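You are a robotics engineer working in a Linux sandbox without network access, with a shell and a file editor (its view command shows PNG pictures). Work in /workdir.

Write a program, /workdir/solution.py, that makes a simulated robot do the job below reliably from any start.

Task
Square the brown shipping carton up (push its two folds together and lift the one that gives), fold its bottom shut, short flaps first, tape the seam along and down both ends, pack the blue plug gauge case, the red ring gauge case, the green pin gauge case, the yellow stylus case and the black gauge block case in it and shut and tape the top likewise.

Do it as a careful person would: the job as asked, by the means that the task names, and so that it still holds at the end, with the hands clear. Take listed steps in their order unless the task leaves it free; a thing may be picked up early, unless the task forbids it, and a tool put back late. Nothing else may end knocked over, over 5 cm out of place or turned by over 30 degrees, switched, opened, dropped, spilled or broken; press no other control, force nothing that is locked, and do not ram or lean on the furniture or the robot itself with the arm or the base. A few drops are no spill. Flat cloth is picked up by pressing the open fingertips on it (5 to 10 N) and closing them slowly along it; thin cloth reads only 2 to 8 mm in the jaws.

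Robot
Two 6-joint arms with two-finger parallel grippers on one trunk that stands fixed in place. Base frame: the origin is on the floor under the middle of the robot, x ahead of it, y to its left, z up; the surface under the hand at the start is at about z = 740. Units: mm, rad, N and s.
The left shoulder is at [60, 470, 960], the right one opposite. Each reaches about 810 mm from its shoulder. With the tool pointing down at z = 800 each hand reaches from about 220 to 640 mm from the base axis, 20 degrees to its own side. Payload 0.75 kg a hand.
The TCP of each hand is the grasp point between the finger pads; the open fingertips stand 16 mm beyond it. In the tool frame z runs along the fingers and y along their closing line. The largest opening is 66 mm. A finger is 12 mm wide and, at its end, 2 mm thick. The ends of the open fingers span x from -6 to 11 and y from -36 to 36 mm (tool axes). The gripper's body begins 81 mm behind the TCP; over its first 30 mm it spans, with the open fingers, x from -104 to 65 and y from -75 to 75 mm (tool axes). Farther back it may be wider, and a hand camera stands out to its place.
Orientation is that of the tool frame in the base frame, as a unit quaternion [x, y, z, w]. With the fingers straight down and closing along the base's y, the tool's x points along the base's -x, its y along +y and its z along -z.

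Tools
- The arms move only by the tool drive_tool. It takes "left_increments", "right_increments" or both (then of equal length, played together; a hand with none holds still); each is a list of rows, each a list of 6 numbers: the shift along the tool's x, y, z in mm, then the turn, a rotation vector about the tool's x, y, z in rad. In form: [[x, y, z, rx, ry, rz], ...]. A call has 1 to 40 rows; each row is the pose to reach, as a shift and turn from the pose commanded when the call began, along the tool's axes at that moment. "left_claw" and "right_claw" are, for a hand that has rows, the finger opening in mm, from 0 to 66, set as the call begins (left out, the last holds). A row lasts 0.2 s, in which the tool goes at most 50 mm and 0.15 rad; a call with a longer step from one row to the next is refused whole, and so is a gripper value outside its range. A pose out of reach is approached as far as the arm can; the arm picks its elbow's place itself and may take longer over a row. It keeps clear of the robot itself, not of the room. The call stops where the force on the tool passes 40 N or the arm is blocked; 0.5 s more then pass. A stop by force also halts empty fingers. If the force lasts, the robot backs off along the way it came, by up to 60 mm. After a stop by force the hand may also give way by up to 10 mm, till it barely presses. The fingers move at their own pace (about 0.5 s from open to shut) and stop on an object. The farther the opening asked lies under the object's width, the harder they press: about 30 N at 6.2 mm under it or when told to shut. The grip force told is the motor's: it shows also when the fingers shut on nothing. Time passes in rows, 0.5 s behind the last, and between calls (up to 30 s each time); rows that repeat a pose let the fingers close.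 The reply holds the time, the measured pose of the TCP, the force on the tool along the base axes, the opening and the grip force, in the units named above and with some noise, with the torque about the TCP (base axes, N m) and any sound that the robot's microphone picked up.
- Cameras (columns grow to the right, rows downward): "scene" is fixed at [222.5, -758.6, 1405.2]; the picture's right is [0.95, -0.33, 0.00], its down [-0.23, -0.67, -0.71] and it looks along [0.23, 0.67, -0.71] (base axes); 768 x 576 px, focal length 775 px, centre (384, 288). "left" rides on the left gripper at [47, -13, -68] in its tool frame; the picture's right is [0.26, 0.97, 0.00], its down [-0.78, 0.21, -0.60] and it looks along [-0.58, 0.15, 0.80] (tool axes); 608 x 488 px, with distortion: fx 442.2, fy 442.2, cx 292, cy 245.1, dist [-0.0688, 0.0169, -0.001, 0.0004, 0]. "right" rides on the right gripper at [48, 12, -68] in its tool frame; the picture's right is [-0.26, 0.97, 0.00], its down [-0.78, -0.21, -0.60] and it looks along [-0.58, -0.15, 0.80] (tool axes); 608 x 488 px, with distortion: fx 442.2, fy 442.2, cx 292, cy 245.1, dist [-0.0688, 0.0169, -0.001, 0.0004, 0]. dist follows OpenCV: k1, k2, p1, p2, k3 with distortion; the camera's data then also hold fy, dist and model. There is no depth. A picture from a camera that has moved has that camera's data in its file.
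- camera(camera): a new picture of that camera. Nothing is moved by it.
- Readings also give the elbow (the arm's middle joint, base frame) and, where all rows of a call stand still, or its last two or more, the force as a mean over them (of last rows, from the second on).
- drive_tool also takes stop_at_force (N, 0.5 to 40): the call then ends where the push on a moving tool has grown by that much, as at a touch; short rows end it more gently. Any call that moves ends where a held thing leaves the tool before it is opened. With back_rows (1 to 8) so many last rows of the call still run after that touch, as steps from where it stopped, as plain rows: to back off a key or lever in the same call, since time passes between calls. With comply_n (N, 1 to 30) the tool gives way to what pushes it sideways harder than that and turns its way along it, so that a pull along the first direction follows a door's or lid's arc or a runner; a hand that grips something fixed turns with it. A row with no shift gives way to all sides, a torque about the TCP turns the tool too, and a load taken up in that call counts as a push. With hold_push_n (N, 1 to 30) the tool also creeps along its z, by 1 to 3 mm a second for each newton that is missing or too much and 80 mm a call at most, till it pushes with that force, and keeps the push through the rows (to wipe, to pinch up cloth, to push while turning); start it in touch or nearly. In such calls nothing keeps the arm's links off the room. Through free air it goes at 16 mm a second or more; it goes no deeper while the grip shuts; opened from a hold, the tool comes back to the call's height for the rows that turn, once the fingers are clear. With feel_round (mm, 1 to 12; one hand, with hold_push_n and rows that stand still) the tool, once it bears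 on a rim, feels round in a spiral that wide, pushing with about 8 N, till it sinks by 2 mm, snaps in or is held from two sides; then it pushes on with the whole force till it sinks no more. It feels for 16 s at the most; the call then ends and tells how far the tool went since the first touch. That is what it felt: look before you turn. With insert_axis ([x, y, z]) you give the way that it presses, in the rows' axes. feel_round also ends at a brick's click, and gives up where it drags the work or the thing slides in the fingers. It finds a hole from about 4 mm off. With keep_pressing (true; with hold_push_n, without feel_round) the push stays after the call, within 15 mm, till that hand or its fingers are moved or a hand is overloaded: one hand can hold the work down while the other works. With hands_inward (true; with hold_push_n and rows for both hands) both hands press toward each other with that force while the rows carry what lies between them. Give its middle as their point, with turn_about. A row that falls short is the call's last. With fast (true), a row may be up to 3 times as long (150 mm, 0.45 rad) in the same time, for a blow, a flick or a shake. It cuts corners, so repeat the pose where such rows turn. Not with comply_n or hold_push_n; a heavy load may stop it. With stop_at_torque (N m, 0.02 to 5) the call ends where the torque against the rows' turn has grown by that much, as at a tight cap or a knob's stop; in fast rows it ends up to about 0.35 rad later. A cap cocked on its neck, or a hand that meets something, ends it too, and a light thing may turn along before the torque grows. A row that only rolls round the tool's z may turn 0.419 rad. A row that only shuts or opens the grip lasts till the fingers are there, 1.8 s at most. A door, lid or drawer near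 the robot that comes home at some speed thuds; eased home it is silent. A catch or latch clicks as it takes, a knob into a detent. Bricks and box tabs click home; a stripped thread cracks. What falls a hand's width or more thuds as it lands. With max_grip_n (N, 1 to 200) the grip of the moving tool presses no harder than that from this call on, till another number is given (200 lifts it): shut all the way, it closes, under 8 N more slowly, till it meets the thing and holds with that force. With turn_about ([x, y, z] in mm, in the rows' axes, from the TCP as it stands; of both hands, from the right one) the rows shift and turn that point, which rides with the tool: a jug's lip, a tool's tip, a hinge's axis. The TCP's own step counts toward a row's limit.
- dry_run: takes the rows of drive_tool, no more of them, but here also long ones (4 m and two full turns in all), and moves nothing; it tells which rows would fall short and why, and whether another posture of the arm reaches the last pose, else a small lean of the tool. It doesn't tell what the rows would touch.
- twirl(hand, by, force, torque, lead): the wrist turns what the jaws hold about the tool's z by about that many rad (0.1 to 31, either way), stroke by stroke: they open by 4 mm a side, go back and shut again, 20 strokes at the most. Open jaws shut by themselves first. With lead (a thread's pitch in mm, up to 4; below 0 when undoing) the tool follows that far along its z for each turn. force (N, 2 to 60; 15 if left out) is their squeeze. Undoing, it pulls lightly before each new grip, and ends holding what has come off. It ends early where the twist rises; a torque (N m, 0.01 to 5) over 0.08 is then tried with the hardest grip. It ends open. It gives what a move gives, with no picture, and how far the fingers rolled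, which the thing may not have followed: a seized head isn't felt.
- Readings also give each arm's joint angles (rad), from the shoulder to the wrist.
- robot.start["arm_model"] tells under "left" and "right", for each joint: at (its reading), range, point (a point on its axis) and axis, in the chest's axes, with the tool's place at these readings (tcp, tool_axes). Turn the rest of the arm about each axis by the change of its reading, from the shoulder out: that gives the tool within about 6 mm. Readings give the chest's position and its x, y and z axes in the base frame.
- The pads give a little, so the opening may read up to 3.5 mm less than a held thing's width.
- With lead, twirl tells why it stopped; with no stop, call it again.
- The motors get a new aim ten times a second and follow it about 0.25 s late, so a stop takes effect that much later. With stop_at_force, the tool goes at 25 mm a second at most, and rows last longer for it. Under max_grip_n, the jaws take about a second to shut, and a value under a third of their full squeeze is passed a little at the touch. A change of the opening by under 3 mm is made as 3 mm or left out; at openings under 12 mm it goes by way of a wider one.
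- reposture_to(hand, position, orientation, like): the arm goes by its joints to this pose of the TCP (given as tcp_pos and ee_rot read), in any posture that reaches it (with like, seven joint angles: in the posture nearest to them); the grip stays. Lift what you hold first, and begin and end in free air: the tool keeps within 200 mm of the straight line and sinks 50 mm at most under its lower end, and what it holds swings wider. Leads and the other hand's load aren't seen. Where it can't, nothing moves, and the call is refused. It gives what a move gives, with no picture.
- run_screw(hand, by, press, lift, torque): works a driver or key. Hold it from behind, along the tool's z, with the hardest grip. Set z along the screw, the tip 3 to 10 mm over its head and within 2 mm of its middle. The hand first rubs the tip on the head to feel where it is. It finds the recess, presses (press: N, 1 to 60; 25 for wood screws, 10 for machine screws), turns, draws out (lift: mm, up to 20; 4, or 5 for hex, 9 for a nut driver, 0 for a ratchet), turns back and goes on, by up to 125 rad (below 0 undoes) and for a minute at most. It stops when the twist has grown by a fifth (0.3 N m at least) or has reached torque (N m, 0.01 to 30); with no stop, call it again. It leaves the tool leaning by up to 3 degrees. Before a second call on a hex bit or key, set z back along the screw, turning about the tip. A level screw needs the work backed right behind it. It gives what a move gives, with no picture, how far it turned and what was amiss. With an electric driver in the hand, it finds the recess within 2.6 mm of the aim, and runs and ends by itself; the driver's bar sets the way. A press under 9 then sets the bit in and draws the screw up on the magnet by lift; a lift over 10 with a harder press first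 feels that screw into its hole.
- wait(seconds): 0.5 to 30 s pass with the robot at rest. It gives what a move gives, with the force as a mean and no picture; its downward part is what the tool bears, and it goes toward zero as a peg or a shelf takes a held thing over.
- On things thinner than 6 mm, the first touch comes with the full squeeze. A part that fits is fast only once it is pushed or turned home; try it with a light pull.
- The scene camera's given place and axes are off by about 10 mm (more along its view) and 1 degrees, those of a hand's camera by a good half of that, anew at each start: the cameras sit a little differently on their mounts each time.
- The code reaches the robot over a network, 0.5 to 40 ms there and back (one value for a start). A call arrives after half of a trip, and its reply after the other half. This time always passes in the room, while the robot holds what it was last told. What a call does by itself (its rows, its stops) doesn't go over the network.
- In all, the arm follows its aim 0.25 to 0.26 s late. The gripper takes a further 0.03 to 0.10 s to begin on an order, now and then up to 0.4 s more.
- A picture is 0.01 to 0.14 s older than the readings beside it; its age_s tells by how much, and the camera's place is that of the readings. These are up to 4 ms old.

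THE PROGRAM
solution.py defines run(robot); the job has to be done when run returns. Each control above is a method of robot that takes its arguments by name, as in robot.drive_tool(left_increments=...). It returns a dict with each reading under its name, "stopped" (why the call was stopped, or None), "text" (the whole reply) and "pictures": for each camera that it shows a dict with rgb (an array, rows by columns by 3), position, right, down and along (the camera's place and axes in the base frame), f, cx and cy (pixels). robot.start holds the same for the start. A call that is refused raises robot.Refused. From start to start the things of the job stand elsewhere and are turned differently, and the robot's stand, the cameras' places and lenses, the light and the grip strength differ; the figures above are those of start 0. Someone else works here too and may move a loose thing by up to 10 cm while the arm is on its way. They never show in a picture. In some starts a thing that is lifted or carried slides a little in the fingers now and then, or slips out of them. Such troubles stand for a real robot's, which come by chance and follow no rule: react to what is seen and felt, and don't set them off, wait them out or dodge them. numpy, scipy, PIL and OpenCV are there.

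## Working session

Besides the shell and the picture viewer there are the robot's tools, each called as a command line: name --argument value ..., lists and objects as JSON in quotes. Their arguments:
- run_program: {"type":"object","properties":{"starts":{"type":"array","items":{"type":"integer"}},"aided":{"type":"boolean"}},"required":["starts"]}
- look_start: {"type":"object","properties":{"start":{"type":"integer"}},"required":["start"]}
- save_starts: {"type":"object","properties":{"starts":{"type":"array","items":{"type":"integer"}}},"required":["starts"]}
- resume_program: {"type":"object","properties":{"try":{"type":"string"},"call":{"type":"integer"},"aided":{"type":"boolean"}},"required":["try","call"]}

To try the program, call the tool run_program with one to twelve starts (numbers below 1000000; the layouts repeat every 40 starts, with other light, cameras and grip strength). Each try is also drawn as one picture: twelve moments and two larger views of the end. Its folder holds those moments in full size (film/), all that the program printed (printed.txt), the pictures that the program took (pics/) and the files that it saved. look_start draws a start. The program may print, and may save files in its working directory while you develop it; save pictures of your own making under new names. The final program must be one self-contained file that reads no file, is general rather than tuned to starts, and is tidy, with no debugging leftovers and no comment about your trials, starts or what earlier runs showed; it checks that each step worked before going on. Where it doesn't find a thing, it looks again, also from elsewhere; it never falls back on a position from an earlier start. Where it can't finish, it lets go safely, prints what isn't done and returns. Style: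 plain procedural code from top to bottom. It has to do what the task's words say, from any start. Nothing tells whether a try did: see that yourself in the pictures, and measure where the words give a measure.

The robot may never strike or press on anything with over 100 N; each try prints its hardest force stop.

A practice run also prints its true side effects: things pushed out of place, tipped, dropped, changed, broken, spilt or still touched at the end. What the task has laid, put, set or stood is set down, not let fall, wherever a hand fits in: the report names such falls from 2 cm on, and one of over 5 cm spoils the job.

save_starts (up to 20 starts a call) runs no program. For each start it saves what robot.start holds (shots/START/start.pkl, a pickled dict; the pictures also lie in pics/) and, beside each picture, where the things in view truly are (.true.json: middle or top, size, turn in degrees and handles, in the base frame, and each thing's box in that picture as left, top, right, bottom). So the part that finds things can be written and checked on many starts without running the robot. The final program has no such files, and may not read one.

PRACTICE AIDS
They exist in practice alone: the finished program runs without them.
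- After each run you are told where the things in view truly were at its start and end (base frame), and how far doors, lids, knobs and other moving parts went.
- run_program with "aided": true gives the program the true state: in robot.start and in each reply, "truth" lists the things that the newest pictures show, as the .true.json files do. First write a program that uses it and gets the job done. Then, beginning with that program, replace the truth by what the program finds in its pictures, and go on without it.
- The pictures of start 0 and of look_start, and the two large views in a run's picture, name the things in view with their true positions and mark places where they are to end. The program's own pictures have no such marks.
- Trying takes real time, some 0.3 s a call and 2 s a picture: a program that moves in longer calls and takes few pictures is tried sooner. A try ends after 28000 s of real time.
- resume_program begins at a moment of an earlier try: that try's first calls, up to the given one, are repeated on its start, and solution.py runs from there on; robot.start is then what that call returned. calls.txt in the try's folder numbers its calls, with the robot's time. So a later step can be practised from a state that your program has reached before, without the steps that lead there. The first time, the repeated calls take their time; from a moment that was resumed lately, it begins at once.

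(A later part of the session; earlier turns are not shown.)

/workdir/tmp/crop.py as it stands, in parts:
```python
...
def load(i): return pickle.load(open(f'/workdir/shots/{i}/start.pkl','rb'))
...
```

View /workdir/tmp/a.png

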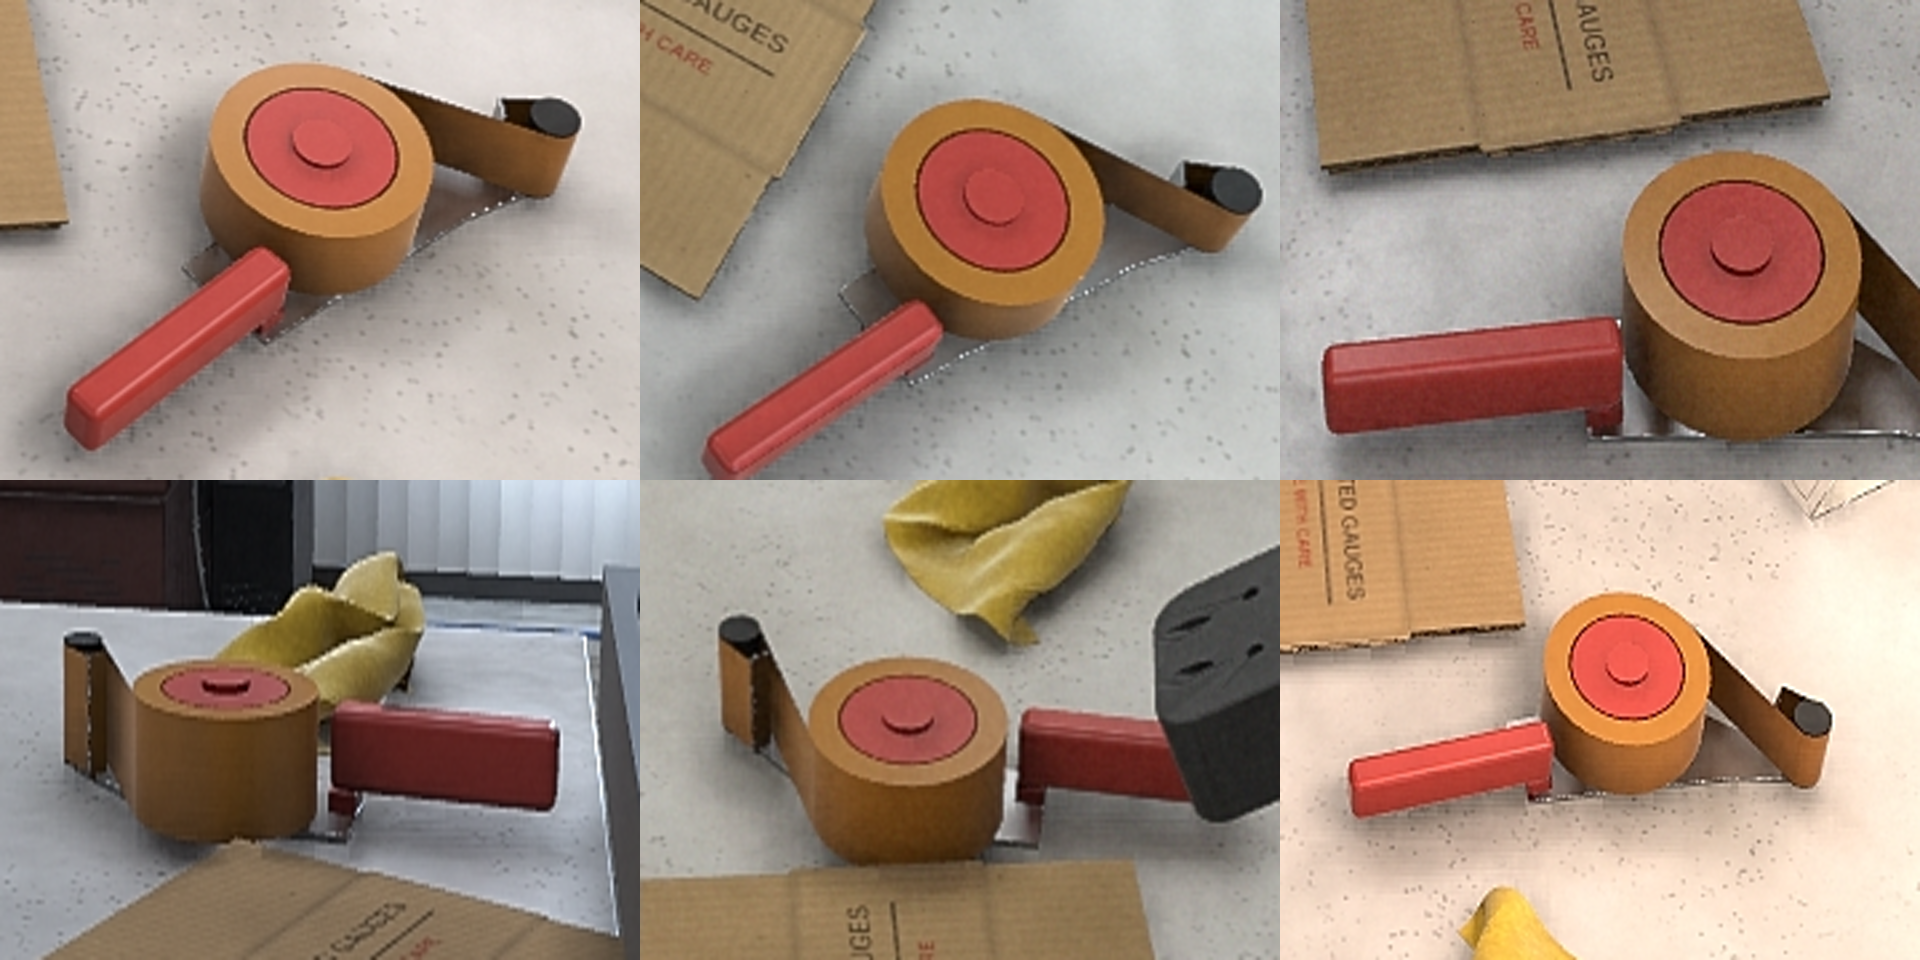

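View /workdir/tmp/b.png

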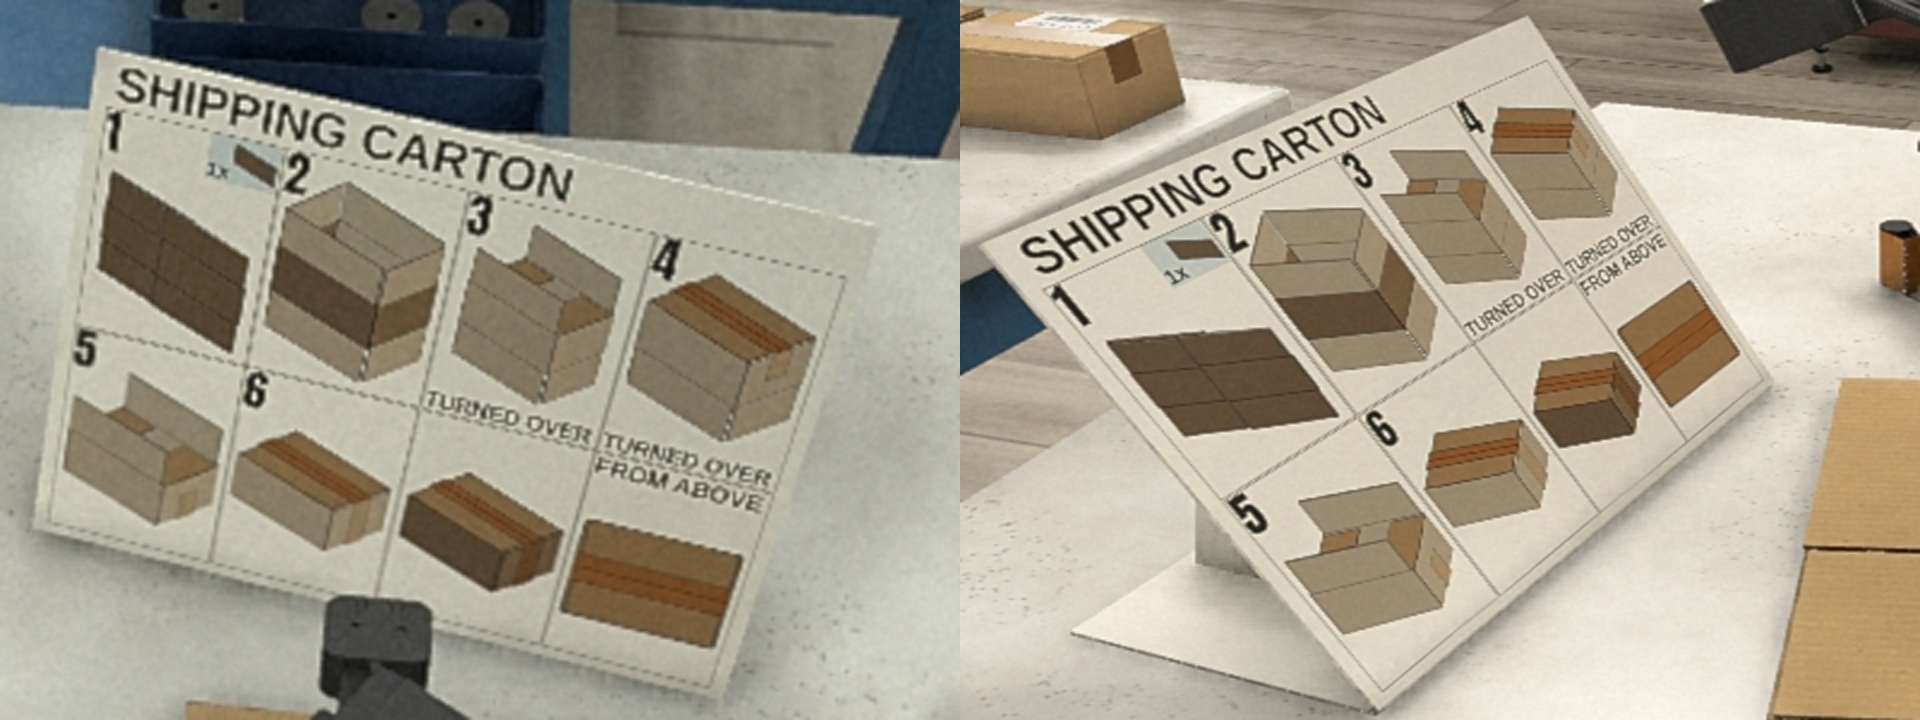

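```bash
cd /workdir; cat > solution.py <<'E'
import numpy as np, pickle, os, sys, time
from scipy.spatial.transform import Rotation as Rot
def run(robot):
    print(os.getcwd(), sys.version, os.listdir('.'))
    print(robot.start.keys())
    s=robot.start
    log=[]
    cmd={h:(np.array(s[h+'_tcp_pos'],float),Rot.from_quat(s[h+'_ee_rot'])) for h in ('left','right')}
    def go(h,p,R,**k):
        p0,R0=cmd[h]
        d=R0.inv().apply(np.array(p)-p0); r=(R0.inv()*R).as_rotvec()
        n=int(max(np.linalg.norm(d)/35,np.linalg.norm(r)/0.12))+1
        rows=[list(np.r_[d,r]*(i+1)/n) for i in range(n)]
        t=time.time()
        o=robot.drive_tool(**{h+'_increments':rows},**k)
        cmd[h]=(np.array(p,float),R)
        print('go',h,p,'->',o[h+'_tcp_pos'],np.degrees((R.inv()*Rot.from_quat(o[h+'_ee_rot'])).as_rotvec()).round(1),o[h+'_ft_force'],o['stopped'],o['time_s'],list(o['pictures']),time.time()-t)
        log.append(o)
        return o
    D=Rot.from_quat([0,1,0,0])
    o=go('right',[420,-480,950],D)
    print(o['text']); print(o.keys())
    o=robot.camera(camera='right'); print(o['text'], o.keys()); log.append(o)
    T=Rot.from_euler('y',30,degrees=True)*D
    o=go('right',[450,-480,930],T)
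    o=robot.camera(camera='right'); log.append(o)
    o=go('right',[520,-500,860],T)
    o=robot.camera(camera='right'); log.append(o)
    o=robot.camera(camera='scene'); log.append(o)
    o=robot.dry_run(right_increments=[[0,0,-100,0,0,0],[-600,0,0,0,0,0]]); print(o)
    print(log[-1].get('truth'))
    pickle.dump(log,open('log.pkl','wb'))
E
```

```text
(no output)
```

run_program --starts '[38]' --aided true

```text
start 38: the program ran to its end; ended at 6 s after 8 calls; force stops 0; side effects: none; picture: runs/004_start38/film.png
truly, at the start (base frame, mm): brown shipping carton middle [410.0, -100.0, 742.0], turned -90.0 degrees; blue plug gauge case middle [492.0, 206.0, 758.0], turned -90.0 degrees; brown shipping carton inside top [365.0, -100.0, 823.0], turned -90.0 degrees; red ring gauge case middle [512.0, 120.0, 759.0], turned -90.0 degrees; green pin gauge case middle [350.0, 120.0, 760.0], turned -90.0 degrees; yellow stylus case middle [365.0, 206.0, 757.0], turned -90.0 degrees; black gauge block case middle [430.0, 120.0, 758.0], turned -90.0 degrees; grey outgoing tray middle [430.0, 160.0, 748.0], turned -90.0 degrees; brown shipping carton left bottom flap middle [323.0, -65.0, 748.0], turned to 0.0 degrees (shut 90.0, open 0.0); brown shipping carton front bottom flap middle [319.0, -100.0, 742.0], turned to 0.0 degrees (shut 90.0, open 0.0); brown shipping carton left wall middle [410.0, -65.0, 748.0], turned to 2.0 degrees (shut 90.0, open 0.0); brown shipping carton back bottom flap middle [319.0, -260.0, 751.0], turned to 0.0 degrees (shut 90.0, open 0.0); brown shipping carton back wall middle [410.0, -260.0, 751.0], turned to 178.0 degrees (shut 90.0, open 0.0); brown shipping carton right bottom flap middle [323.0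, -295.0, 745.0], turned to -0.0 degrees (shut 90.0, open 0.0); brown shipping carton left top flap middle [497.0, -65.0, 748.0], turned to 0.0 degrees (shut 90.0, open 0.0); brown shipping carton front top flap middle [501.0, -100.0, 742.0], turned to 0.0 degrees (shut 90.0, open 0.0)
truly, at the end (base frame, mm): brown shipping carton middle [410.0, -100.0, 742.0], turned -90.0 degrees; blue plug gauge case middle [492.0, 206.0, 758.0], turned -90.0 degrees; brown shipping carton inside top [365.0, -100.0, 823.0], turned -90.0 degrees; red ring gauge case middle [512.0, 120.0, 759.0], turned -90.0 degrees; green pin gauge case middle [350.0, 120.0, 760.0], turned -90.0 degrees; yellow stylus case middle [365.0, 206.0, 757.0], turned -90.0 degrees; black gauge block case middle [430.0, 120.0, 758.0], turned -90.0 degrees; red tape gun middle [435.0, -470.0, 769.0], turned 0.0 degrees; brown shipping carton right top flap middle [497.0, -295.0, 745.0], turned to -0.0 degrees (shut 90.0, open 0.0); brown shipping carton back top flap middle [501.0, -260.0, 751.0], turned to 0.0 degrees (shut 90.0, open 0.0); brown shipping carton back wall middle [410.0, -260.0, 751.0], turned to 178.0 degrees (shut 90.0, open 0.0); yellow polishing cloth middle [401.0, -733.0, 759.0], its own corners [[345.0, -735.0, 741.0], [400.0, -815.0, 741.0], [451.0, -812.0, 745.0], [390.0, -594.0, 741.0]], 27% lying open; grey outgoing tray middle [430.0, 160.0, 748.0], turned -90.0 degrees; brown shipping carton back bottom flap middle [319.0, -260.0, 751.0], turned to 0.0 degrees (shut 90.0, open 0.0); brown shipping carton left bottom flap middle [323.0, -65.0, 748.0], turned to 0.0 degrees (shut 90.0, open 0.0); brown shipping carton left wall middle [410.0, -65.0, 748.0], turned to 2.0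 degrees (shut 90.0, open 0.0)
truly, parts that move: brown shipping carton left bottom flap turns from 90 (shut) to 0 (open) degrees: 0 at the start, 0 to 0 on the way, 0 at the end; brown shipping carton front bottom flap turns from 90 (shut) to 0 (open) degrees: 0 at the start, 0 to 0 on the way, 0 at the end; brown shipping carton left wall turns from 90 (shut) to 0 (open) degrees: 2 at the start, 2 to 2 on the way, 2 at the end; brown shipping carton back bottom flap turns from 90 (shut) to 0 (open) degrees: 0 at the start, 0 to 0 on the way, 0 at the end; brown shipping carton back wall turns from 90 (shut) to 0 (open) degrees: 178 at the start, 178 to 178 on the way, 178 at the end; brown shipping carton right bottom flap turns from 90 (shut) to 0 (open) degrees: -0 at the start, -0 to -0 on the way, -0 at the end; brown shipping carton left top flap turns from 90 (shut) to 0 (open) degrees: 0 at the start, 0 to 0 on the way, 0 at the end; brown shipping carton front top flap turns from 90 (shut) to 0 (open) degrees: 0 at the start, 0 to 0 on the way, 0 at the end
, 'yaw': -90.0, 'tilt': 0, 'foot_top_z': [744.0, 774.0]}, {'name': 'green pin gauge case', 'centre': [350.0, 120.0, 760.0], 'size': [48.0, 52.0, 32.0], 'yaw': -90.0, 'tilt': 0, 'foot_top_z': [744.0, 776.0]}, {'name': 'yellow stylus case', 'centre': [365.0, 206.0, 757.0], 'size': [36.0, 75.0, 26.0], 'yaw': -90.0, 'tilt': 0, 'foot_top_z': [744.0, 770.0]}, {'name': 'black gauge block case', 'centre': [430.0, 120.0, 758.0], 'size': [50.0, 40.0, 28.0], 'yaw': -90.0, 'tilt': 0, 'foot_top_z': [744.0, 772.0]}, {'name': 'red tape gun', 'centre': [435.0, -470.0, 769.0], 'size': [307.0, 125.0, 58.0], 'yaw': 0.0, 'tilt': 0, 'foot_top_z': [740.0, 798.0], 'handles': [[341.0, -487.0, 769.0]]}, {'name': 'brown shipping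 carton right top flap', 'centre': [497.0, -295.0, 745.0], 'handles': [[530.0, -295.0, 745.0]], 'moves': 'turns', 'axis': [0.0, -1.0, 0.03], 'pivot': [457.0, -295.0, 745.0], 'now': -0.0, 'shut_open': [90.0, 0.0]}, {'name': 'brown shipping carton back top flap', 'centre': [501.0, -260.0, 751.0], 'handles': [[534.0, -260.0, 751.0]], 'moves': 'turns', 'axis': [0.0, 1.0, 0.0], 'pivot': [461.0, -260.0, 751.0], 'now': 0.0, 'shut_open': [90.0, 0.0]}, {'name': 'brown shipping carton back wall', 'centre': [410.0, -260.0, 751.0], 'moves': 'turns', 'axis': [-1.0, 0.0, 0.0], 'pivot': [410.0, -375.0, 749.0], 'now': 178.0, 'shut_open': [90.0, 0.0]}, {'name': 'yellow polishing cloth', 'centre': [401.0, -733.0, 759.0], 'corners': [[491.0, -672.0, 748.0], [414.0, -581.0, 752.0], [357.0, -817.0, 771.0], [451.0, -812.0, 745.0]], 'top_z': 795.0, 'own_corners': [[345.0, -735.0, 741.0], [400.0, -815.0, 741.0], [451.0, -812.0, 745.0], [390.0, -594.0, 741.0]], 'lies_open': 0.27}, {'name': 'grey outgoing tray', 'centre': [430.0, 160.0, 748.0], 'size': [190.0, 270.0, 16.0], 'yaw': -90.0, 'tilt': 0, 'foot_top_z': [740.0, 756.0]}, {'name': 'brown shipping carton back bottom flap', 'centre': [319.0, -260.0, 751.0], 'handles': [[286.0, -297.0, 751.0]], 'moves': 'turns', 'axis': [0.0, -1.0, 0.0], 'pivot': [359.0, -260.0, 751.0], 'now': 0.0, 'shut_open': [90.0, 0.0]}, {'name': 'brown shipping carton left bottom flap', 'centre': [323.0, -65.0, 748.0], 'handles': [[290.0, -91.0, 749.0]], 'moves': 'turns', 'axis': [0.0, -1.0, 0.03], 'pivot': [363.0, -65.0, 748.0], 'now': 0.0, 'shut_open': [90.0, 0.0]}, {'name': 'brown shipping carton left wall', 'centre': [410.0, -65.0, 748.0], 'moves': 'turns', 'axis': [-1.0, 0.0, 0.0], 'pivot': [410.0, -145.0, 749.0], 'now': 2.0, 'shut_open': [90.0, 0.0]}]
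```

```bash
cd /workdir; ls -R runs/004_start38 | head -50; cut -c1-900 runs/004_start38/printed.txt | head -70; cat runs/004_start38/calls.txt | cut -c1-200
```

```text
runs/004_start38:
calls.txt
film
film.png
log.pkl
pics
printed.txt
solution.py

runs/004_start38/film:
00_0s.png
01_0s.png
02_6s.png
03_6s.png
04_6s.png
05_6s.png
06_6s.png
07_6s.png
08_6s.png
09_6s.png
10_6s.png
11_6s.png

runs/004_start38/pics:
000_left.json
000_left.png
000_right.json
000_right.png
000_scene.json
000_scene.png
002_right.json
002_right.png
004_right.json
004_right.png
007_right.json
007_right.png
008_scene.json
008_scene.png
/workdir/runs/004_start38 3.13.15 (main, Aug  5 2026, 12:25:43) [GCC 15.3.0] ['.link', 'solution.py', 'printed.txt', 'pics']
dict_keys(['stopped', 'text', 'time_s', 'left_tcp_pos', 'left_ee_rot', 'left_ft_force', 'left_moment', 'left_gripper_width', 'left_finger_force', 'left_joint angles', 'left_elbow', 'right_tcp_pos', 'right_ee_rot', 'right_ft_force', 'right_moment', 'right_gripper_width', 'right_finger_force', 'right_joint angles', 'right_elbow', 'chest position', 'chest axes', 'truth', 'pictures', 'arm_model'])
go right [420, -480, 950] -> [414.3, -475.5, 948.2] [-0.9  0.6 -0.1] [-5.7, 0.3, -0.7] None 3.2 [] 1.985785961151123
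time_s: 3.2
left_tcp_pos: [322.2, 147.2, 1032.5]
left_ee_rot: [0.0, 1.0, 0.005, -0.004]
left_ft_force: [0.1, 0.1, 0.1]
left_moment: [-0.06, -0.03, 0.02]
left_gripper_width: 65.9
left_finger_force: 0.0
left_joint angles: [0.888, 0.202, 0.0, 1.401, 0.002, 1.552, 0.887]
left_elbow: [135.1, 378.0, 1242.1]
right_tcp_pos: [414.3, -475.5, 948.2]
right_ee_rot: [-0.001, 1.0, 0.008, -0.005]
right_ft_force: [-5.7, 0.3, -0.7]
right_moment: [0.0, 0.14, -0.01]
right_gripper_width: 65.9
right_finger_force: 0.1
right_joint angles: [-0.024, 0.058, 0.0, 1.883, 0.016, 1.213, -0.031]
right_elbow: [136.1, -472.0, 1256.0]
right joints allow a turn about the tool's z of: [2.967, -2.967]
chest position: [-0.0, 0.0, 960.0]
chest axes: [[1.0, 0.0, 0.0], [0.0, 1.0, 0.0], [0.0, 0.0, 1.0]]
dict_keys(['stopped', 'text', 'time_s', 'left_tcp_pos', 'left_ee_rot', 'left_ft_force', 'left_moment', 'left_gripper_width', 'left_finger_force', 'left_joint angles', 'left_elbow', 'right_tcp_pos', 'right_ee_rot', 'right_ft_force', 'right_moment', 'right_gripper_width', 'right_finger_force', 'right_joint angles', 'right_elbow', "right joints allow a turn about the tool's z of", 'chest position', 'chest axes', 'truth', 'pictures'])
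taken dict_keys(['stopped', 'text', 'taken', 'truth', 'pictures'])
go right [450, -480, 930] -> [446.8, -478.8, 928.5] [-1.1 -0.3 -0.4] [-7.0, -0.6, -1.4] None 4.7 [] 0.8917438983917236
go right [520, -500, 860] -> [519.1, -496.0, 857.8] [-1.1  0.  -0.3] [-9.6, 0.6, -0.1] None 5.8 [] 0.6977598667144775
{'stopped': None, 'text': 'right hand would fall short: row 1, 2 (row 1: joint 5 at its end (1 is at the shoulder); short by 41.0 mm and 0.0 rad; no clear posture reaches the last pose from here)', 'right hand would fall short': 'row 1, 2 (row 1: joint 5 at its end (1 is at the shoulder); short by 41.0 mm and 0.0 rad; no clear posture reaches the last pose from here)', 'truth': [{'name': 'brown shipping carton', 'centre': [410.0, -100.0, 742.0], 'size': [230.0, 101.0, 4.0], 'yaw': -90.0, 'tilt': 0, 'foot_top_z': [740.0, 743.0]}, {'name': 'blue plug gauge case', 'centre': [492.0, 206.0, 758.0], 'size': [36.0, 90.0, 28.0], 'yaw': -90.0, 'tilt': 0, 'foot_top_z': [744.0, 772.0]}, {'name': 'brown shipping carton inside', 'top': [365.0, -100.0, 823.0], 'size': [218.0, 148.0], 'yaw': -90.0}, {'name': 'red ring gauge case', 'centre': [512.0, 120.0, 759.0], 'size': [48.0, 48.0, 30.0], 'yaw': -90.
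[{'name': 'brown shipping carton', 'centre': [410.0, -100.0, 742.0], 'size': [230.0, 101.0, 4.0], 'yaw': -90.0, 'tilt': 0, 'foot_top_z': [740.0, 743.0]}, {'name': 'blue plug gauge case', 'centre': [492.0, 206.0, 758.0], 'size': [36.0, 90.0, 28.0], 'yaw': -90.0, 'tilt': 0, 'foot_top_z': [744.0, 772.0]}, {'name': 'brown shipping carton inside', 'top': [365.0, -100.0, 823.0], 'size': [218.0, 148.0], 'yaw': -90.0}, {'name': 'red ring gauge case', 'centre': [512.0, 120.0, 759.0], 'size': [48.0, 48.0, 30.0], 'yaw': -90.0, 'tilt': 0, 'foot_top_z': [744.0, 774.0]}, {'name': 'green pin gauge case', 'centre': [350.0, 120.0, 760.0], 'size': [48.0, 52.0, 32.0], 'yaw': -90.0, 'tilt': 0, 'foot_top_z': [744.0, 776.0]}, {'name': 'yellow stylus case', 'centre': [365.0, 206.0, 757.0], 'size': [36.0, 75.0, 26.0], 'yaw': -90.0, 'tilt': 0, 'foot_top_z': [744.0, 770.0]}, {'name': 'black gauge block case', 'ce
1 3.2 s drive_tool
2 3.2 s camera
3 4.7 s drive_tool
4 4.7 s camera
5 5.8 s drive_tool
6 5.8 s camera
7 5.8 s camera
8 5.9 s dry_run
```

```bash
cd /workdir; cat > tmp/tile.py <<'E'
import sys, cv2, numpy as np
# tile.py out cols width files...
out=sys.argv[1]; cols=int(sys.argv[2]); W=int(sys.argv[3]); ims=[]
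for f in sys.argv[4:]:
    im=cv2.imread(f); H=int(W*0.78)
    s=min(W/im.shape[1],H/im.shape[0])
    r=cv2.resize(im,None,fx=s,fy=s,interpolation=cv2.INTER_AREA if s<1 else cv2.INTER_CUBIC)
    c=np.zeros((H,W,3),np.uint8); c[:min(H,r.shape[0]),:min(W,r.shape[1])]=r[:H,:W]
    cv2.putText(c,f.split('/')[-1][:-4],(4,16),0,0.5,(0,255,255),1)
    ims.append(c)
while len(ims)%cols: ims.append(np.zeros_like(ims[0]))
cv2.imwrite(out,np.vstack([np.hstack(ims[i:i+cols]) for i in range(0,len(ims),cols)]))
E
python3 tmp/tile.py tmp/a.png 3 608 runs/004_start38/pics/00[247]_right.png
```

```text
(no output)
```

View /workdir/tmp/a.png

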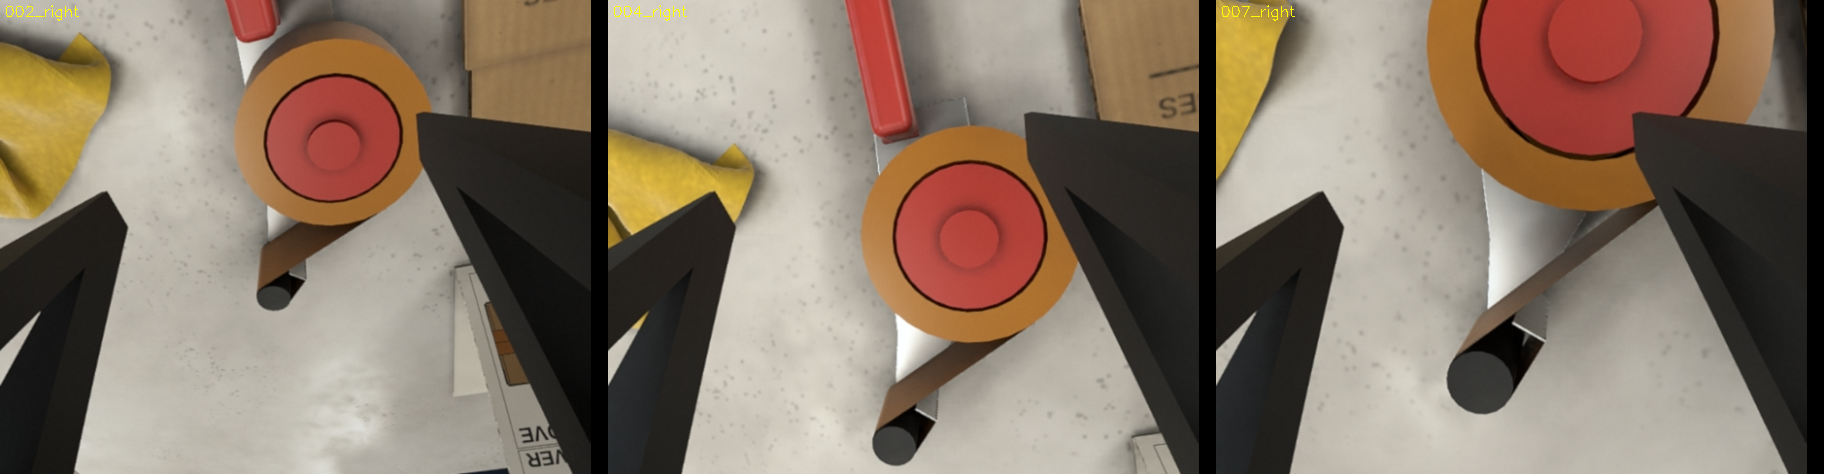

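View /workdir/runs/004_start38/film.png

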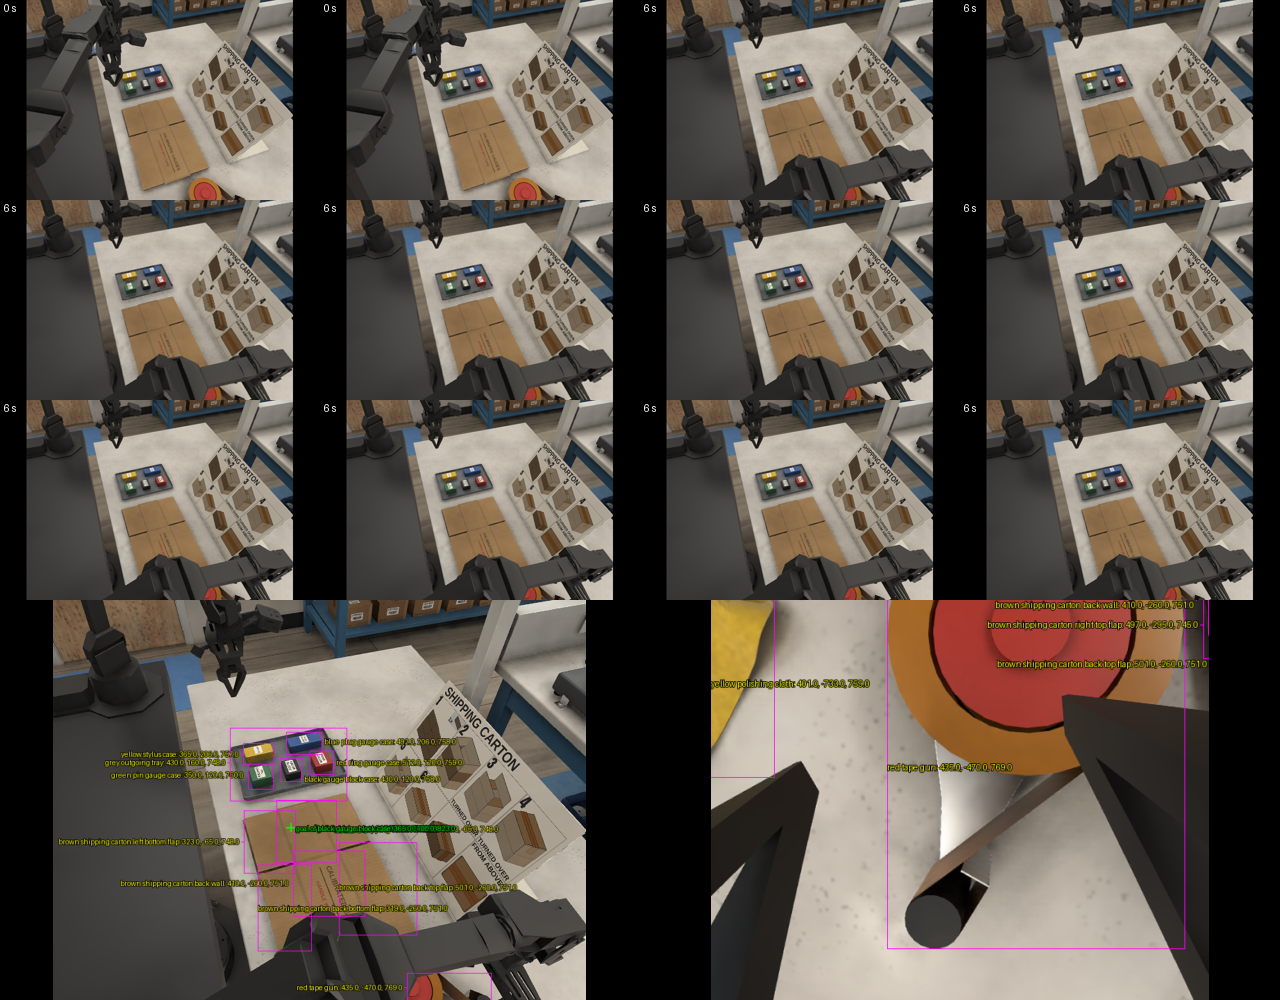

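```bash
cd /workdir; pip list 2>/dev/null | head -30; mkdir -p dev; cat > dev/kin.py <<'E'
import numpy as np
from scipy.spatial.transform import Rotation as Rot
SIDE = {'left': -1.0, 'right': 1.0}
SH = {'left': np.array([60., 470., 960.]), 'right': np.array([60., -470., 960.])}
UP, FORE, HAND = np.hypot(60, 300), 300., 199.8
BEND = np.arctan2(60, 300)
LIM = np.array([[-3.054, 3.054], [-1.815, 1.221], [0.035, 3.106], [-3.054, 3.054], [-1.832, 2.199], [-3.054, 3.054]])
R0 = np.array([[0, 0, 1.], [0, 1, 0], [-1, 0, 0]])
X, Y, Z = np.eye(3)
def rot(axis, a):
    axis = np.asarray(axis, float)
    return Rot.from_rotvec(axis / np.linalg.norm(axis) * a).as_matrix()
def unit(v):
    v = np.asarray(v, float); return v / np.linalg.norm(v)
def rv(R): return Rot.from_matrix(R).as_rotvec()
def mat(r): return Rot.from_rotvec(r).as_matrix()
def fk(h, q, full=False):
    s = SIDE[h]
    A = rot(Z, s * q[0])
    e = SH[h] + A @ rot(Y, q[1]) @ np.array([60., 0, 300.])
    B = A @ rot(Y, q[1] + q[2] - np.pi / 2)
    w = e + B[:, 0] * FORE
    C = B @ rot(X, s * q[3]); D = C @ rot(Y, q[4])
    R = D @ rot(X, s * q[5]) @ R0
    p = w + R[:, 2] * HAND
    if full:
        return p, R, [SH[h], SH[h], e, w, w, w], [s * Z, A[:, 1], A[:, 1], s * B[:, 0], C[:, 1], s * D[:, 0]]
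    return p, R
def ik(h, p, R, flip=False):
    s = SIDE[h]
    w = np.asarray(p) - R[:, 2] * HAND - SH[h]
    r = np.hypot(w[0], w[1]); d = np.linalg.norm(w)
    if d > UP + FORE - 0.01: return None
    q1 = np.arctan2(w[1], w[0])
    a = np.arccos((UP**2 + d * d - FORE**2) / (2 * UP * d))
    g = np.arccos((UP**2 + FORE**2 - d * d) / (2 * UP * FORE))
    q2 = np.arctan2(r, w[2]) - a - BEND
    q3 = np.pi - g + BEND
    B = rot(Z, q1) @ rot(Y, q2 + q3 - np.pi / 2)
    M = B.T @ R @ R0.T
    q5 = np.arccos(np.clip(M[0, 0], -1, 1)); q4 = np.arctan2(M[1, 0], -M[2, 0]); q6 = np.arctan2(M[0, 1], M[0, 2])
    if flip: q5 = -q5; q4 -= np.pi * np.sign(q4); q6 -= np.pi * np.sign(q6)
    return np.array([s * q1, q2, q3, s * q4, q5, s * q6])
def frame(z, x):
    z = unit(z); x = unit(np.asarray(x, float) - np.dot(x, z) * z)
    return np.column_stack([x, np.cross(z, x), z])
def reach(h, p, R): return np.linalg.norm(np.asarray(p) - R[:, 2] * HAND - SH[h])
E
cat > dev/lib.py <<'E'
import sys, pickle, time
sys.path.insert(0,'/workdir/dev')
from kin import *
np.set_printoptions(precision=1, suppress=True, linewidth=200)
HANDS=('left','right')
class Bot:
    def __init__(s, robot, cmd=None):
        s.r=robot; s.o=dict(robot.start); s.log=[]; s.T={}; s.n=0
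        s.note(robot.start)
        s.cmd={h:s.meas(h) for h in HANDS} if cmd is None else cmd
    def note(s,o):
        s.o.update(o)
        for t in o.get('truth',[]): s.T[t['name'].replace('brown shipping ','')]=dict(t,n=s.n)
        s.log.append(dict(o,n=s.n,cmd=dict(getattr(s,'cmd',{}))))
    def meas(s,h): return np.array(s.o[h+'_tcp_pos'],float), Rot.from_quat(s.o[h+'_ee_rot']).as_matrix()
    def q(s,h): return np.delete(np.array(s.o[h+'_joint angles']),2)
    def call(s,name,**k):
        o=getattr(s.r,name)(**k); s.n+=1; s.note(o); return o
    def pic(s,*cs):
        for c in cs: o=s.call('camera',camera=c)
        return o['pictures'][cs[-1]]
    def angles(s):
        out=[]
        for k,t in sorted(s.T.items()):
            if t['n']==s.n and 'now' in t: out.append(''.join(w[0] for w in k.split()[1:]).upper()+f"={t['now']:.0f}")
        for k in ('carton','red tape gun'):
            t=s.T.get(k)
            if t and t['n']==s.n: out.append(f"{k[-3:]}{np.array(t['centre']).astype(int)} y{t.get('yaw')} t{t.get('tilt')}")
        return ' '.join(out)
    def show(s,hs,tag=''):
        for h in hs:
            p,R=s.meas(h); cp,cR=s.cmd[h]
            print(f"#{s.n} {tag} {h[0]} p{p.round().astype(int)} e{(p-cp).round().astype(int)} r{np.degrees(rv(R@cR.T)).round().astype(int)} F{np.array(s.o[h+'_ft_force']).round().astype(int)} w{s.o[h+'_gripper_width']:.0f}", s.o['stopped'] or '', end=' | ')
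        print(s.angles())
        for k in s.log[-1]:
            if 'sound' in k or 'heard' in k or 'micro' in k: print('   ',k,s.log[-1][k])
    def path(s, left=None, right=None, v=35, w=0.12, hold=0, tag='', **k):
        """left/right: list of (p,R) of equal length"""
        W={h:[s.cmd[h]]+[(np.array(p,float),R) for p,R in l] for h,l in (('left',left),('right',right)) if l}
        P={h:[] for h in W}
        for i in range(len(next(iter(W.values())))-1):
            n=max(int(max(np.linalg.norm(W[h][i+1][0]-W[h][i][0])/v,np.linalg.norm(rv(W[h][i+1][1]@W[h][i][1].T))/w))+1 for h in W)
            for h in W:
                (p0,A),(p1,B)=W[h][i:i+2]; r=rv(B@A.T)
                P[h]+=[(p0+(p1-p0)*(j+1)/n,mat(r*(j+1)/n)@A) for j in range(n)]
        for h in W:
            P[h]+=[P[h][-1]]*hold
            worst=max(reach(h,*x) for x in P[h])
            if worst>600: print('  !! reach',h,worst)
        N=len(next(iter(P.values())))
        for a in range(0,N,40):
            kk=dict(k); off={}
            for h in W:
                p0,A=s.cmd[h]; off[h]=p0-s.meas(h)[0]
                kk[h+'_increments']=[[float(x) for x in np.r_[A.T@(p-p0),rv(A.T@R)]] for p,R in P[h][a:a+40]]
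                s.cmd[h]=P[h][a:a+40][-1]
            o=s.call('drive_tool',**kk)
            if o['stopped']:
                for h in W: s.cmd[h]=s.meas(h)
                break
        s.show(W,tag)
        return o
    def go(s,h,p,R=None,**k):
        return s.path(**{h:[(p,s.cmd[h][1] if R is None else R)]},**k)
    def by(s,h,d,**k): return s.go(h,s.cmd[h][0]+np.array(d,float),**k)
    def claw(s,h,w,hold=2,**k): return s.path(**{h:[s.cmd[h]],h+'_claw':w},hold=hold,**k)
    def post(s,h,p,R,like=None):
        k={} if like is None else dict(like=[float(x) for x in np.insert(like,2,0)])
        s.cmd[h]=(np.array(p,float),R)
        o=s.call('reposture_to',hand=h,position=[float(x) for x in p],orientation=[float(x) for x in Rot.from_matrix(R).as_quat()],**k)
        s.show([h],'post'); return o
    def save(s): pickle.dump(s.log,open('log.pkl','wb'))
def resume_cmd(run,n):
    L=pickle.load(open(f'/workdir/runs/{run}/log.pkl','rb'))
    return [l for l in L if l['n']==n][0]['cmd']
rad=np.radians
E
python3 - <<'E'
import sys,pickle; sys.path.insert(0,'/workdir/dev')
from kin import *
np.set_printoptions(precision=3,suppress=True)
for i in (0,5,23):
  s=pickle.load(open(f'/workdir/shots/{i}/start.pkl','rb'))
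  for h in ('left','right'):
    q=np.delete(s[h+'_joint angles'],2); p,R=fk(h,q)
    Rm=Rot.from_quat(s[h+'_ee_rot']).as_matrix()
    print(p-s[h+'_tcp_pos'],rv(R@Rm.T),ik(h,s[h+'_tcp_pos'],Rm)-q, s['arm_model'][h]['point'][1],s['chest position'])
E
```

```text
[ 0.022 -0.273 -0.65 ] [0.001 0.002 0.   ] [ 0.    -0.002  0.001 -0.001 -0.001 -0.   ] [60.0, 470.0, 0.0] [-0.2, -0.0, 960.1]
[ 0.528  0.356 -0.107] [ 0.002  0.001 -0.   ] [ 0.001 -0.002  0.002 -0.003  0.     0.002] [60.0, -470.0, 0.0] [-0.2, -0.0, 960.1]
[ 0.011 -0.115 -0.219] [ 0.002  0.003 -0.001] [ 0.    -0.003  0.003 -0.001 -0.004  0.001] [60.0, 470.0, 0.0] [-0.0, -0.1, 960.1]
[ 0.575  0.122 -0.242] [-0.001 -0.001 -0.   ] [ 0.    -0.002  0.002  0.002 -0.     0.   ] [60.0, -470.0, 0.0] [-0.0, -0.1, 960.1]
[0.608 0.226 0.161] [-0.     0.001 -0.   ] [-0.001 -0.002  0.003  0.    -0.002 -0.001] [60.0, 470.0, 0.0] [0.0, 0.0, 960.1]
[ 0.396  0.154 -0.431] [-0.002  0.001 -0.   ] [ 0.    -0.003  0.002  0.    -0.001  0.   ] [60.0, -470.0, 0.0] [0.0, 0.0, 960.1]
```

```bash
cd /workdir; cat > solution.py <<'E'
import sys; sys.path.insert(0,'/workdir/dev')
from lib import *
def run(robot):
    b=Bot(robot)
    try: main(b)
    finally: b.save()
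def main(b):
    c=b.T['carton']; C=np.array(c['centre']); C[2]=740; a=rad(c['yaw'])
    u=-np.array([np.cos(a),np.sin(a),0]); w=np.cross(u,Z)   # u to the left, w away from the robot
    FL=C+115*u; FR=C-275*u; HG=C-115*u
    tl=rad(30); RL=frame(-Z*np.cos(tl)-u*np.sin(tl),u)
    tr=rad(45); RR=frame(-Z*np.cos(tr)+u*np.sin(tr),-u)
    tipL=lambda p:(p-16*RL[:,2],RL)
    tipR=lambda p:(p-16*RR[:,2],RR)
    b.path(left=[tipL(FL+u*18+Z*80)],right=[tipR(FR-u*20+Z*80)])
    b.pic('left','right','scene')
    for z in (20,10,5,0,-5,-10):
        b.path(left=[tipL(FL+u*18+Z*z)],right=[tipR(FR-u*20+Z*z)],v=10,hold=2,tag=f'z{z}')
    b.pic('left','right','scene')
    b.path(left=[tipL(FL+u*0+Z*-3)],right=[tipR(FR+u*0+Z*-3)],v=5,hold=2)
    b.path(left=[tipL(FL+u*0+Z*-3)],right=[tipR(FR+u*15+Z*-3)],v=5,hold=2)
    b.pic('left','right','scene')
    for t in (5,10,20,30,45,60,75,90):
        t=rad(t)
        b.path(right=[tipR(HG-u*140*np.cos(t)+Z*140*np.sin(t))],v=8,tag=f'arc{np.degrees(t):.0f}')
    b.pic('left','right','scene')
    b.by('right',-u*60,v=8)
    b.by('right',-u*60,v=8)
    b.call('wait',seconds=5); b.show([])
    b.pic('scene')
E
```

```text
(no output)
```

run_program --starts '[3]' --aided true

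```text
start 3: the program ran to its end; ended at 42 s after 33 calls; force stops 8, the hardest at 50 N; side effects: rp carton left is still touched; picture: runs/005_start3/film.png
truly, at the start (base frame, mm): brown shipping carton middle [438.0, -116.0, 742.0], turned -93.0 degrees; blue plug gauge case middle [357.0, 239.0, 758.0], turned -5.0 degrees; brown shipping carton inside top [393.0, -114.0, 823.0], turned -93.0 degrees; red ring gauge case middle [445.0, 251.0, 759.0], turned -5.0 degrees; green pin gauge case middle [431.0, 90.0, 760.0], turned -5.0 degrees; yellow stylus case middle [347.0, 112.0, 757.0], turned -5.0 degrees; black gauge block case middle [438.0, 170.0, 758.0], turned -5.0 degrees; brown shipping carton left bottom flap middle [352.0, -76.0, 748.0], turned to 0.0 degrees (shut 90.0, open 0.0); brown shipping carton front bottom flap middle [347.0, -111.0, 742.0], turned to 0.0 degrees (shut 90.0, open 0.0); brown shipping carton left wall middle [440.0, -81.0, 748.0], turned to 2.0 degrees (shut 90.0, open 0.0); brown shipping carton back bottom flap middle [339.0, -271.0, 751.0], turned to 0.0 degrees (shut 90.0, open 0.0); grey outgoing tray middle [398.0, 173.0, 748.0], turned -5.0 degrees; brown shipping carton left top flap middle [527.0, -85.0, 748.0], turned to 0.0 degrees (shut 90.0, open 0.0); brown shipping carton front top flap middle [529.0, -120.0, 742.0], turned to 0.0 degrees (shut 90.0, open 0.0); brown shipping carton back wall middle [430.0, -276.0, 751.0], turned to 178.0 degrees (shut 90.0, open 0.0); brown shipping carton back top flap middle [521.0, -280.0, 751.0], turned to 0.0 degrees (shut 90.0, open 0.0)
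truly, at the end (base frame, mm): brown shipping carton middle [438.0, -113.0, 742.0], turned -93.0 degrees; blue plug gauge case middle [357.0, 239.0, 758.0], turned -5.0 degrees; brown shipping carton inside top [393.0, -111.0, 823.0], turned -93.0 degrees; red ring gauge case middle [445.0, 251.0, 759.0], turned -5.0 degrees; green pin gauge case middle [431.0, 90.0, 760.0], turned -5.0 degrees; yellow stylus case middle [347.0, 112.0, 757.0], turned -5.0 degrees; black gauge block case middle [438.0, 170.0, 758.0], turned -5.0 degrees; brown shipping carton left wall middle [439.0, -78.0, 748.0], turned to 2.0 degrees (shut 90.0, open 0.0); brown shipping carton left top flap middle [527.0, -83.0, 748.0], turned to 0.0 degrees (shut 90.0, open 0.0); brown shipping carton left bottom flap middle [352.0, -74.0, 748.0], turned to 0.0 degrees (shut 90.0, open 0.0); brown shipping carton front top flap middle [529.0, -118.0, 742.0], turned to 0.0 degrees (shut 90.0, open 0.0); red tape gun middle [443.0, -470.0, 769.0], turned 26.0 degrees; brown shipping carton front bottom flap middle [346.0, -109.0, 742.0], turned to 0.0 degrees (shut 90.0, open 0.0); brown shipping carton back wall middle [429.0, -273.0, 751.0], turned to 178.0 degrees (shut 90.0, open 0.0); grey outgoing tray middle [398.0, 173.0, 748.0], turned -5.0 degrees; brown shipping carton back bottom flap middle [338.0, -268.0, 751.0], turned to 0.0 degrees (shut 90.0, open 0.0)
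truly, parts that move: brown shipping carton left bottom flap turns from 90 (shut) to 0 (open) degrees: 0 at the start, 0 to 0 on the way, 0 at the end; brown shipping carton front bottom flap turns from 90 (shut) to 0 (open) degrees: 0 at the start, 0 to 0 on the way, 0 at the end; brown shipping carton left wall turns from 90 (shut) to 0 (open) degrees: 2 at the start, 2 to 2 on the way, 2 at the end; brown shipping carton back bottom flap turns from 90 (shut) to 0 (open) degrees: 0 at the start, 0 to 0 on the way, 0 at the end; brown shipping carton left top flap turns from 90 (shut) to 0 (open) degrees: 0 at the start, 0 to 0 on the way, 0 at the end; brown shipping carton front top flap turns from 90 (shut) to 0 (open) degrees: 0 at the start, 0 to 0 on the way, 0 at the end; brown shipping carton back wall turns from 90 (shut) to 0 (open) degrees: 178 at the start, 178 to 178 on the way, 178 at the end; brown shipping carton back top flap turns from 90 (shut) to 0 (open) degrees: 0 at the start, 0 to 0 on the way, 0 at the end
 y-93.0 t0 gun[ 438 -473  776] y11.0 t10
#15  l p[448   9 760] e[0 0 0] r[0 0 0] F[ 3 -3  0] w66 stopped in row 12 (right hand): the force on the tool passed its limit at 50 N (the readings are from after the stop); the commanded pose is now the measured one | #15  r p[ 454 -397  795] e[0 0 0] r[0 0 0] F[-4  0  3] w66 stopped in row 12 (right hand): the force on the tool passed its limit at 50 N (the readings are from after the stop); the commanded pose is now the measured one | BTF=0 BW=178 FBF=0 FTF=0 LBF=0 LTF=0 LW=2 ton[ 438 -116  742] y-93.0 t0 gun[ 441 -470  781] y10.0 t14
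#19 arc5 r p[ 454 -395  795] e[0 0 0] r[0 0 0] F[-3 -1  3] w66 stopped in row 6 (right hand): the force on the tool passed its limit at 44 N (the readings are from after the stop); the commanded pose is now the measured one | BTF=0 BW=178 FBF=0 FTF=0 LBF=0 LTF=0 LW=2 ton[ 438 -116  742] y-93.0 t0 gun[ 440 -468  782] y9.0 t15
#20 arc10 r p[ 447 -388  797] e[23 -8 21] r[ 0 -6 -1] F[14 -7 22] w66  | BBF=0 BTF=0 BW=178 FBF=0 FTF=0 LBF=0 LTF=0 LW=2 ton[ 438 -116  742] y-93.0 t0 gun[ 437 -465  784] y11.0 t21
#21 arc20 r p[ 429 -376  799] e[ 5 -2  0] r[ 0 -1  0] F[ 5 -1  0] w66  | BBF=0 BTF=0 BW=178 FBF=0 FTF=0 LBF=0 LTF=0 LW=2 ton[ 438 -113  742] y-93.0 t0 gun[ 442 -467  771] y26.0 t6
#22 arc30 r p[ 426 -364  813] e[ 1  0 -8] r[ 0  1 -1] F[ 5  0 -4] w66  | BBF=0 BTF=0 BW=178 FBF=0 FTF=0 LBF=0 LTF=0 LW=2 ton[ 438 -113  742] y-93.0 t0 gun[ 443 -470  769] y26.0 t0
#23 arc45 r p[ 426 -343  840] e[ -1  -2 -10] r[0 1 0] F[ 3  0 -4] w66  | BBF=0 BTF=0 BW=178 FBF=0 FTF=0 LBF=0 LTF=0 LW=2 ton[ 438 -113  742] y-93.0 t0 gun[ 443 -470  769] y26.0 t0
#24 arc60 r p[ 423 -314  861] e[ -5  -1 -12] r[0 2 0] F[-1 -1 -4] w66  | BBF=0 BTF=0 BW=178 FBF=0 FTF=0 LBF=0 LTF=0 LW=2 ton[ 438 -113  742] y-93.0 t0
#25 arc75 r p[ 423 -281  874] e[ -6  -2 -13] r[-1  2  0] F[ 0 -1 -3] w66  | BBF=0 BTF=0 BW=178 FBF=0 FTF=0 LBF=0 LTF=0 LW=2 ton[ 438 -113  742] y-93.0 t0
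#26 arc90 r p[ 427 -246  883] e[-4 -3 -8] r[-1  1  0] F[-1 -2 -2] w66  | BBF=0 BTF=0 BW=178 FBF=0 FTF=0 LBF=0 LTF=0 LW=2 ton[ 438 -113  742] y-93.0 t0
#30  r p[ 429 -302  883] e[ 1  0 -9] r[0 1 0] F[ 6  0 -4] w66  | BBF=0 BTF=0 BW=178 FBF=0 FTF=0 LBF=0 LTF=0 LW=2 ton[ 438 -113  742] y-93.0 t0
#31  r p[ 425 -361  884] e[ 0  1 -7] r[0 1 0] F[ 4 -1 -2] w66  | BBF=0 BW=178 FBF=0 FTF=0 LBF=0 LTF=0 LW=2 ton[ 438 -113  742] y-93.0 t0 gun[ 443 -470  769] y26.0 t0
BBF=0 BW=178 FBF=0 FTF=0 LBF=0 LTF=0 LW=2 ton[ 438 -113  742] y-93.0 t0 gun[ 443 -470  769] y26.0 t0
```

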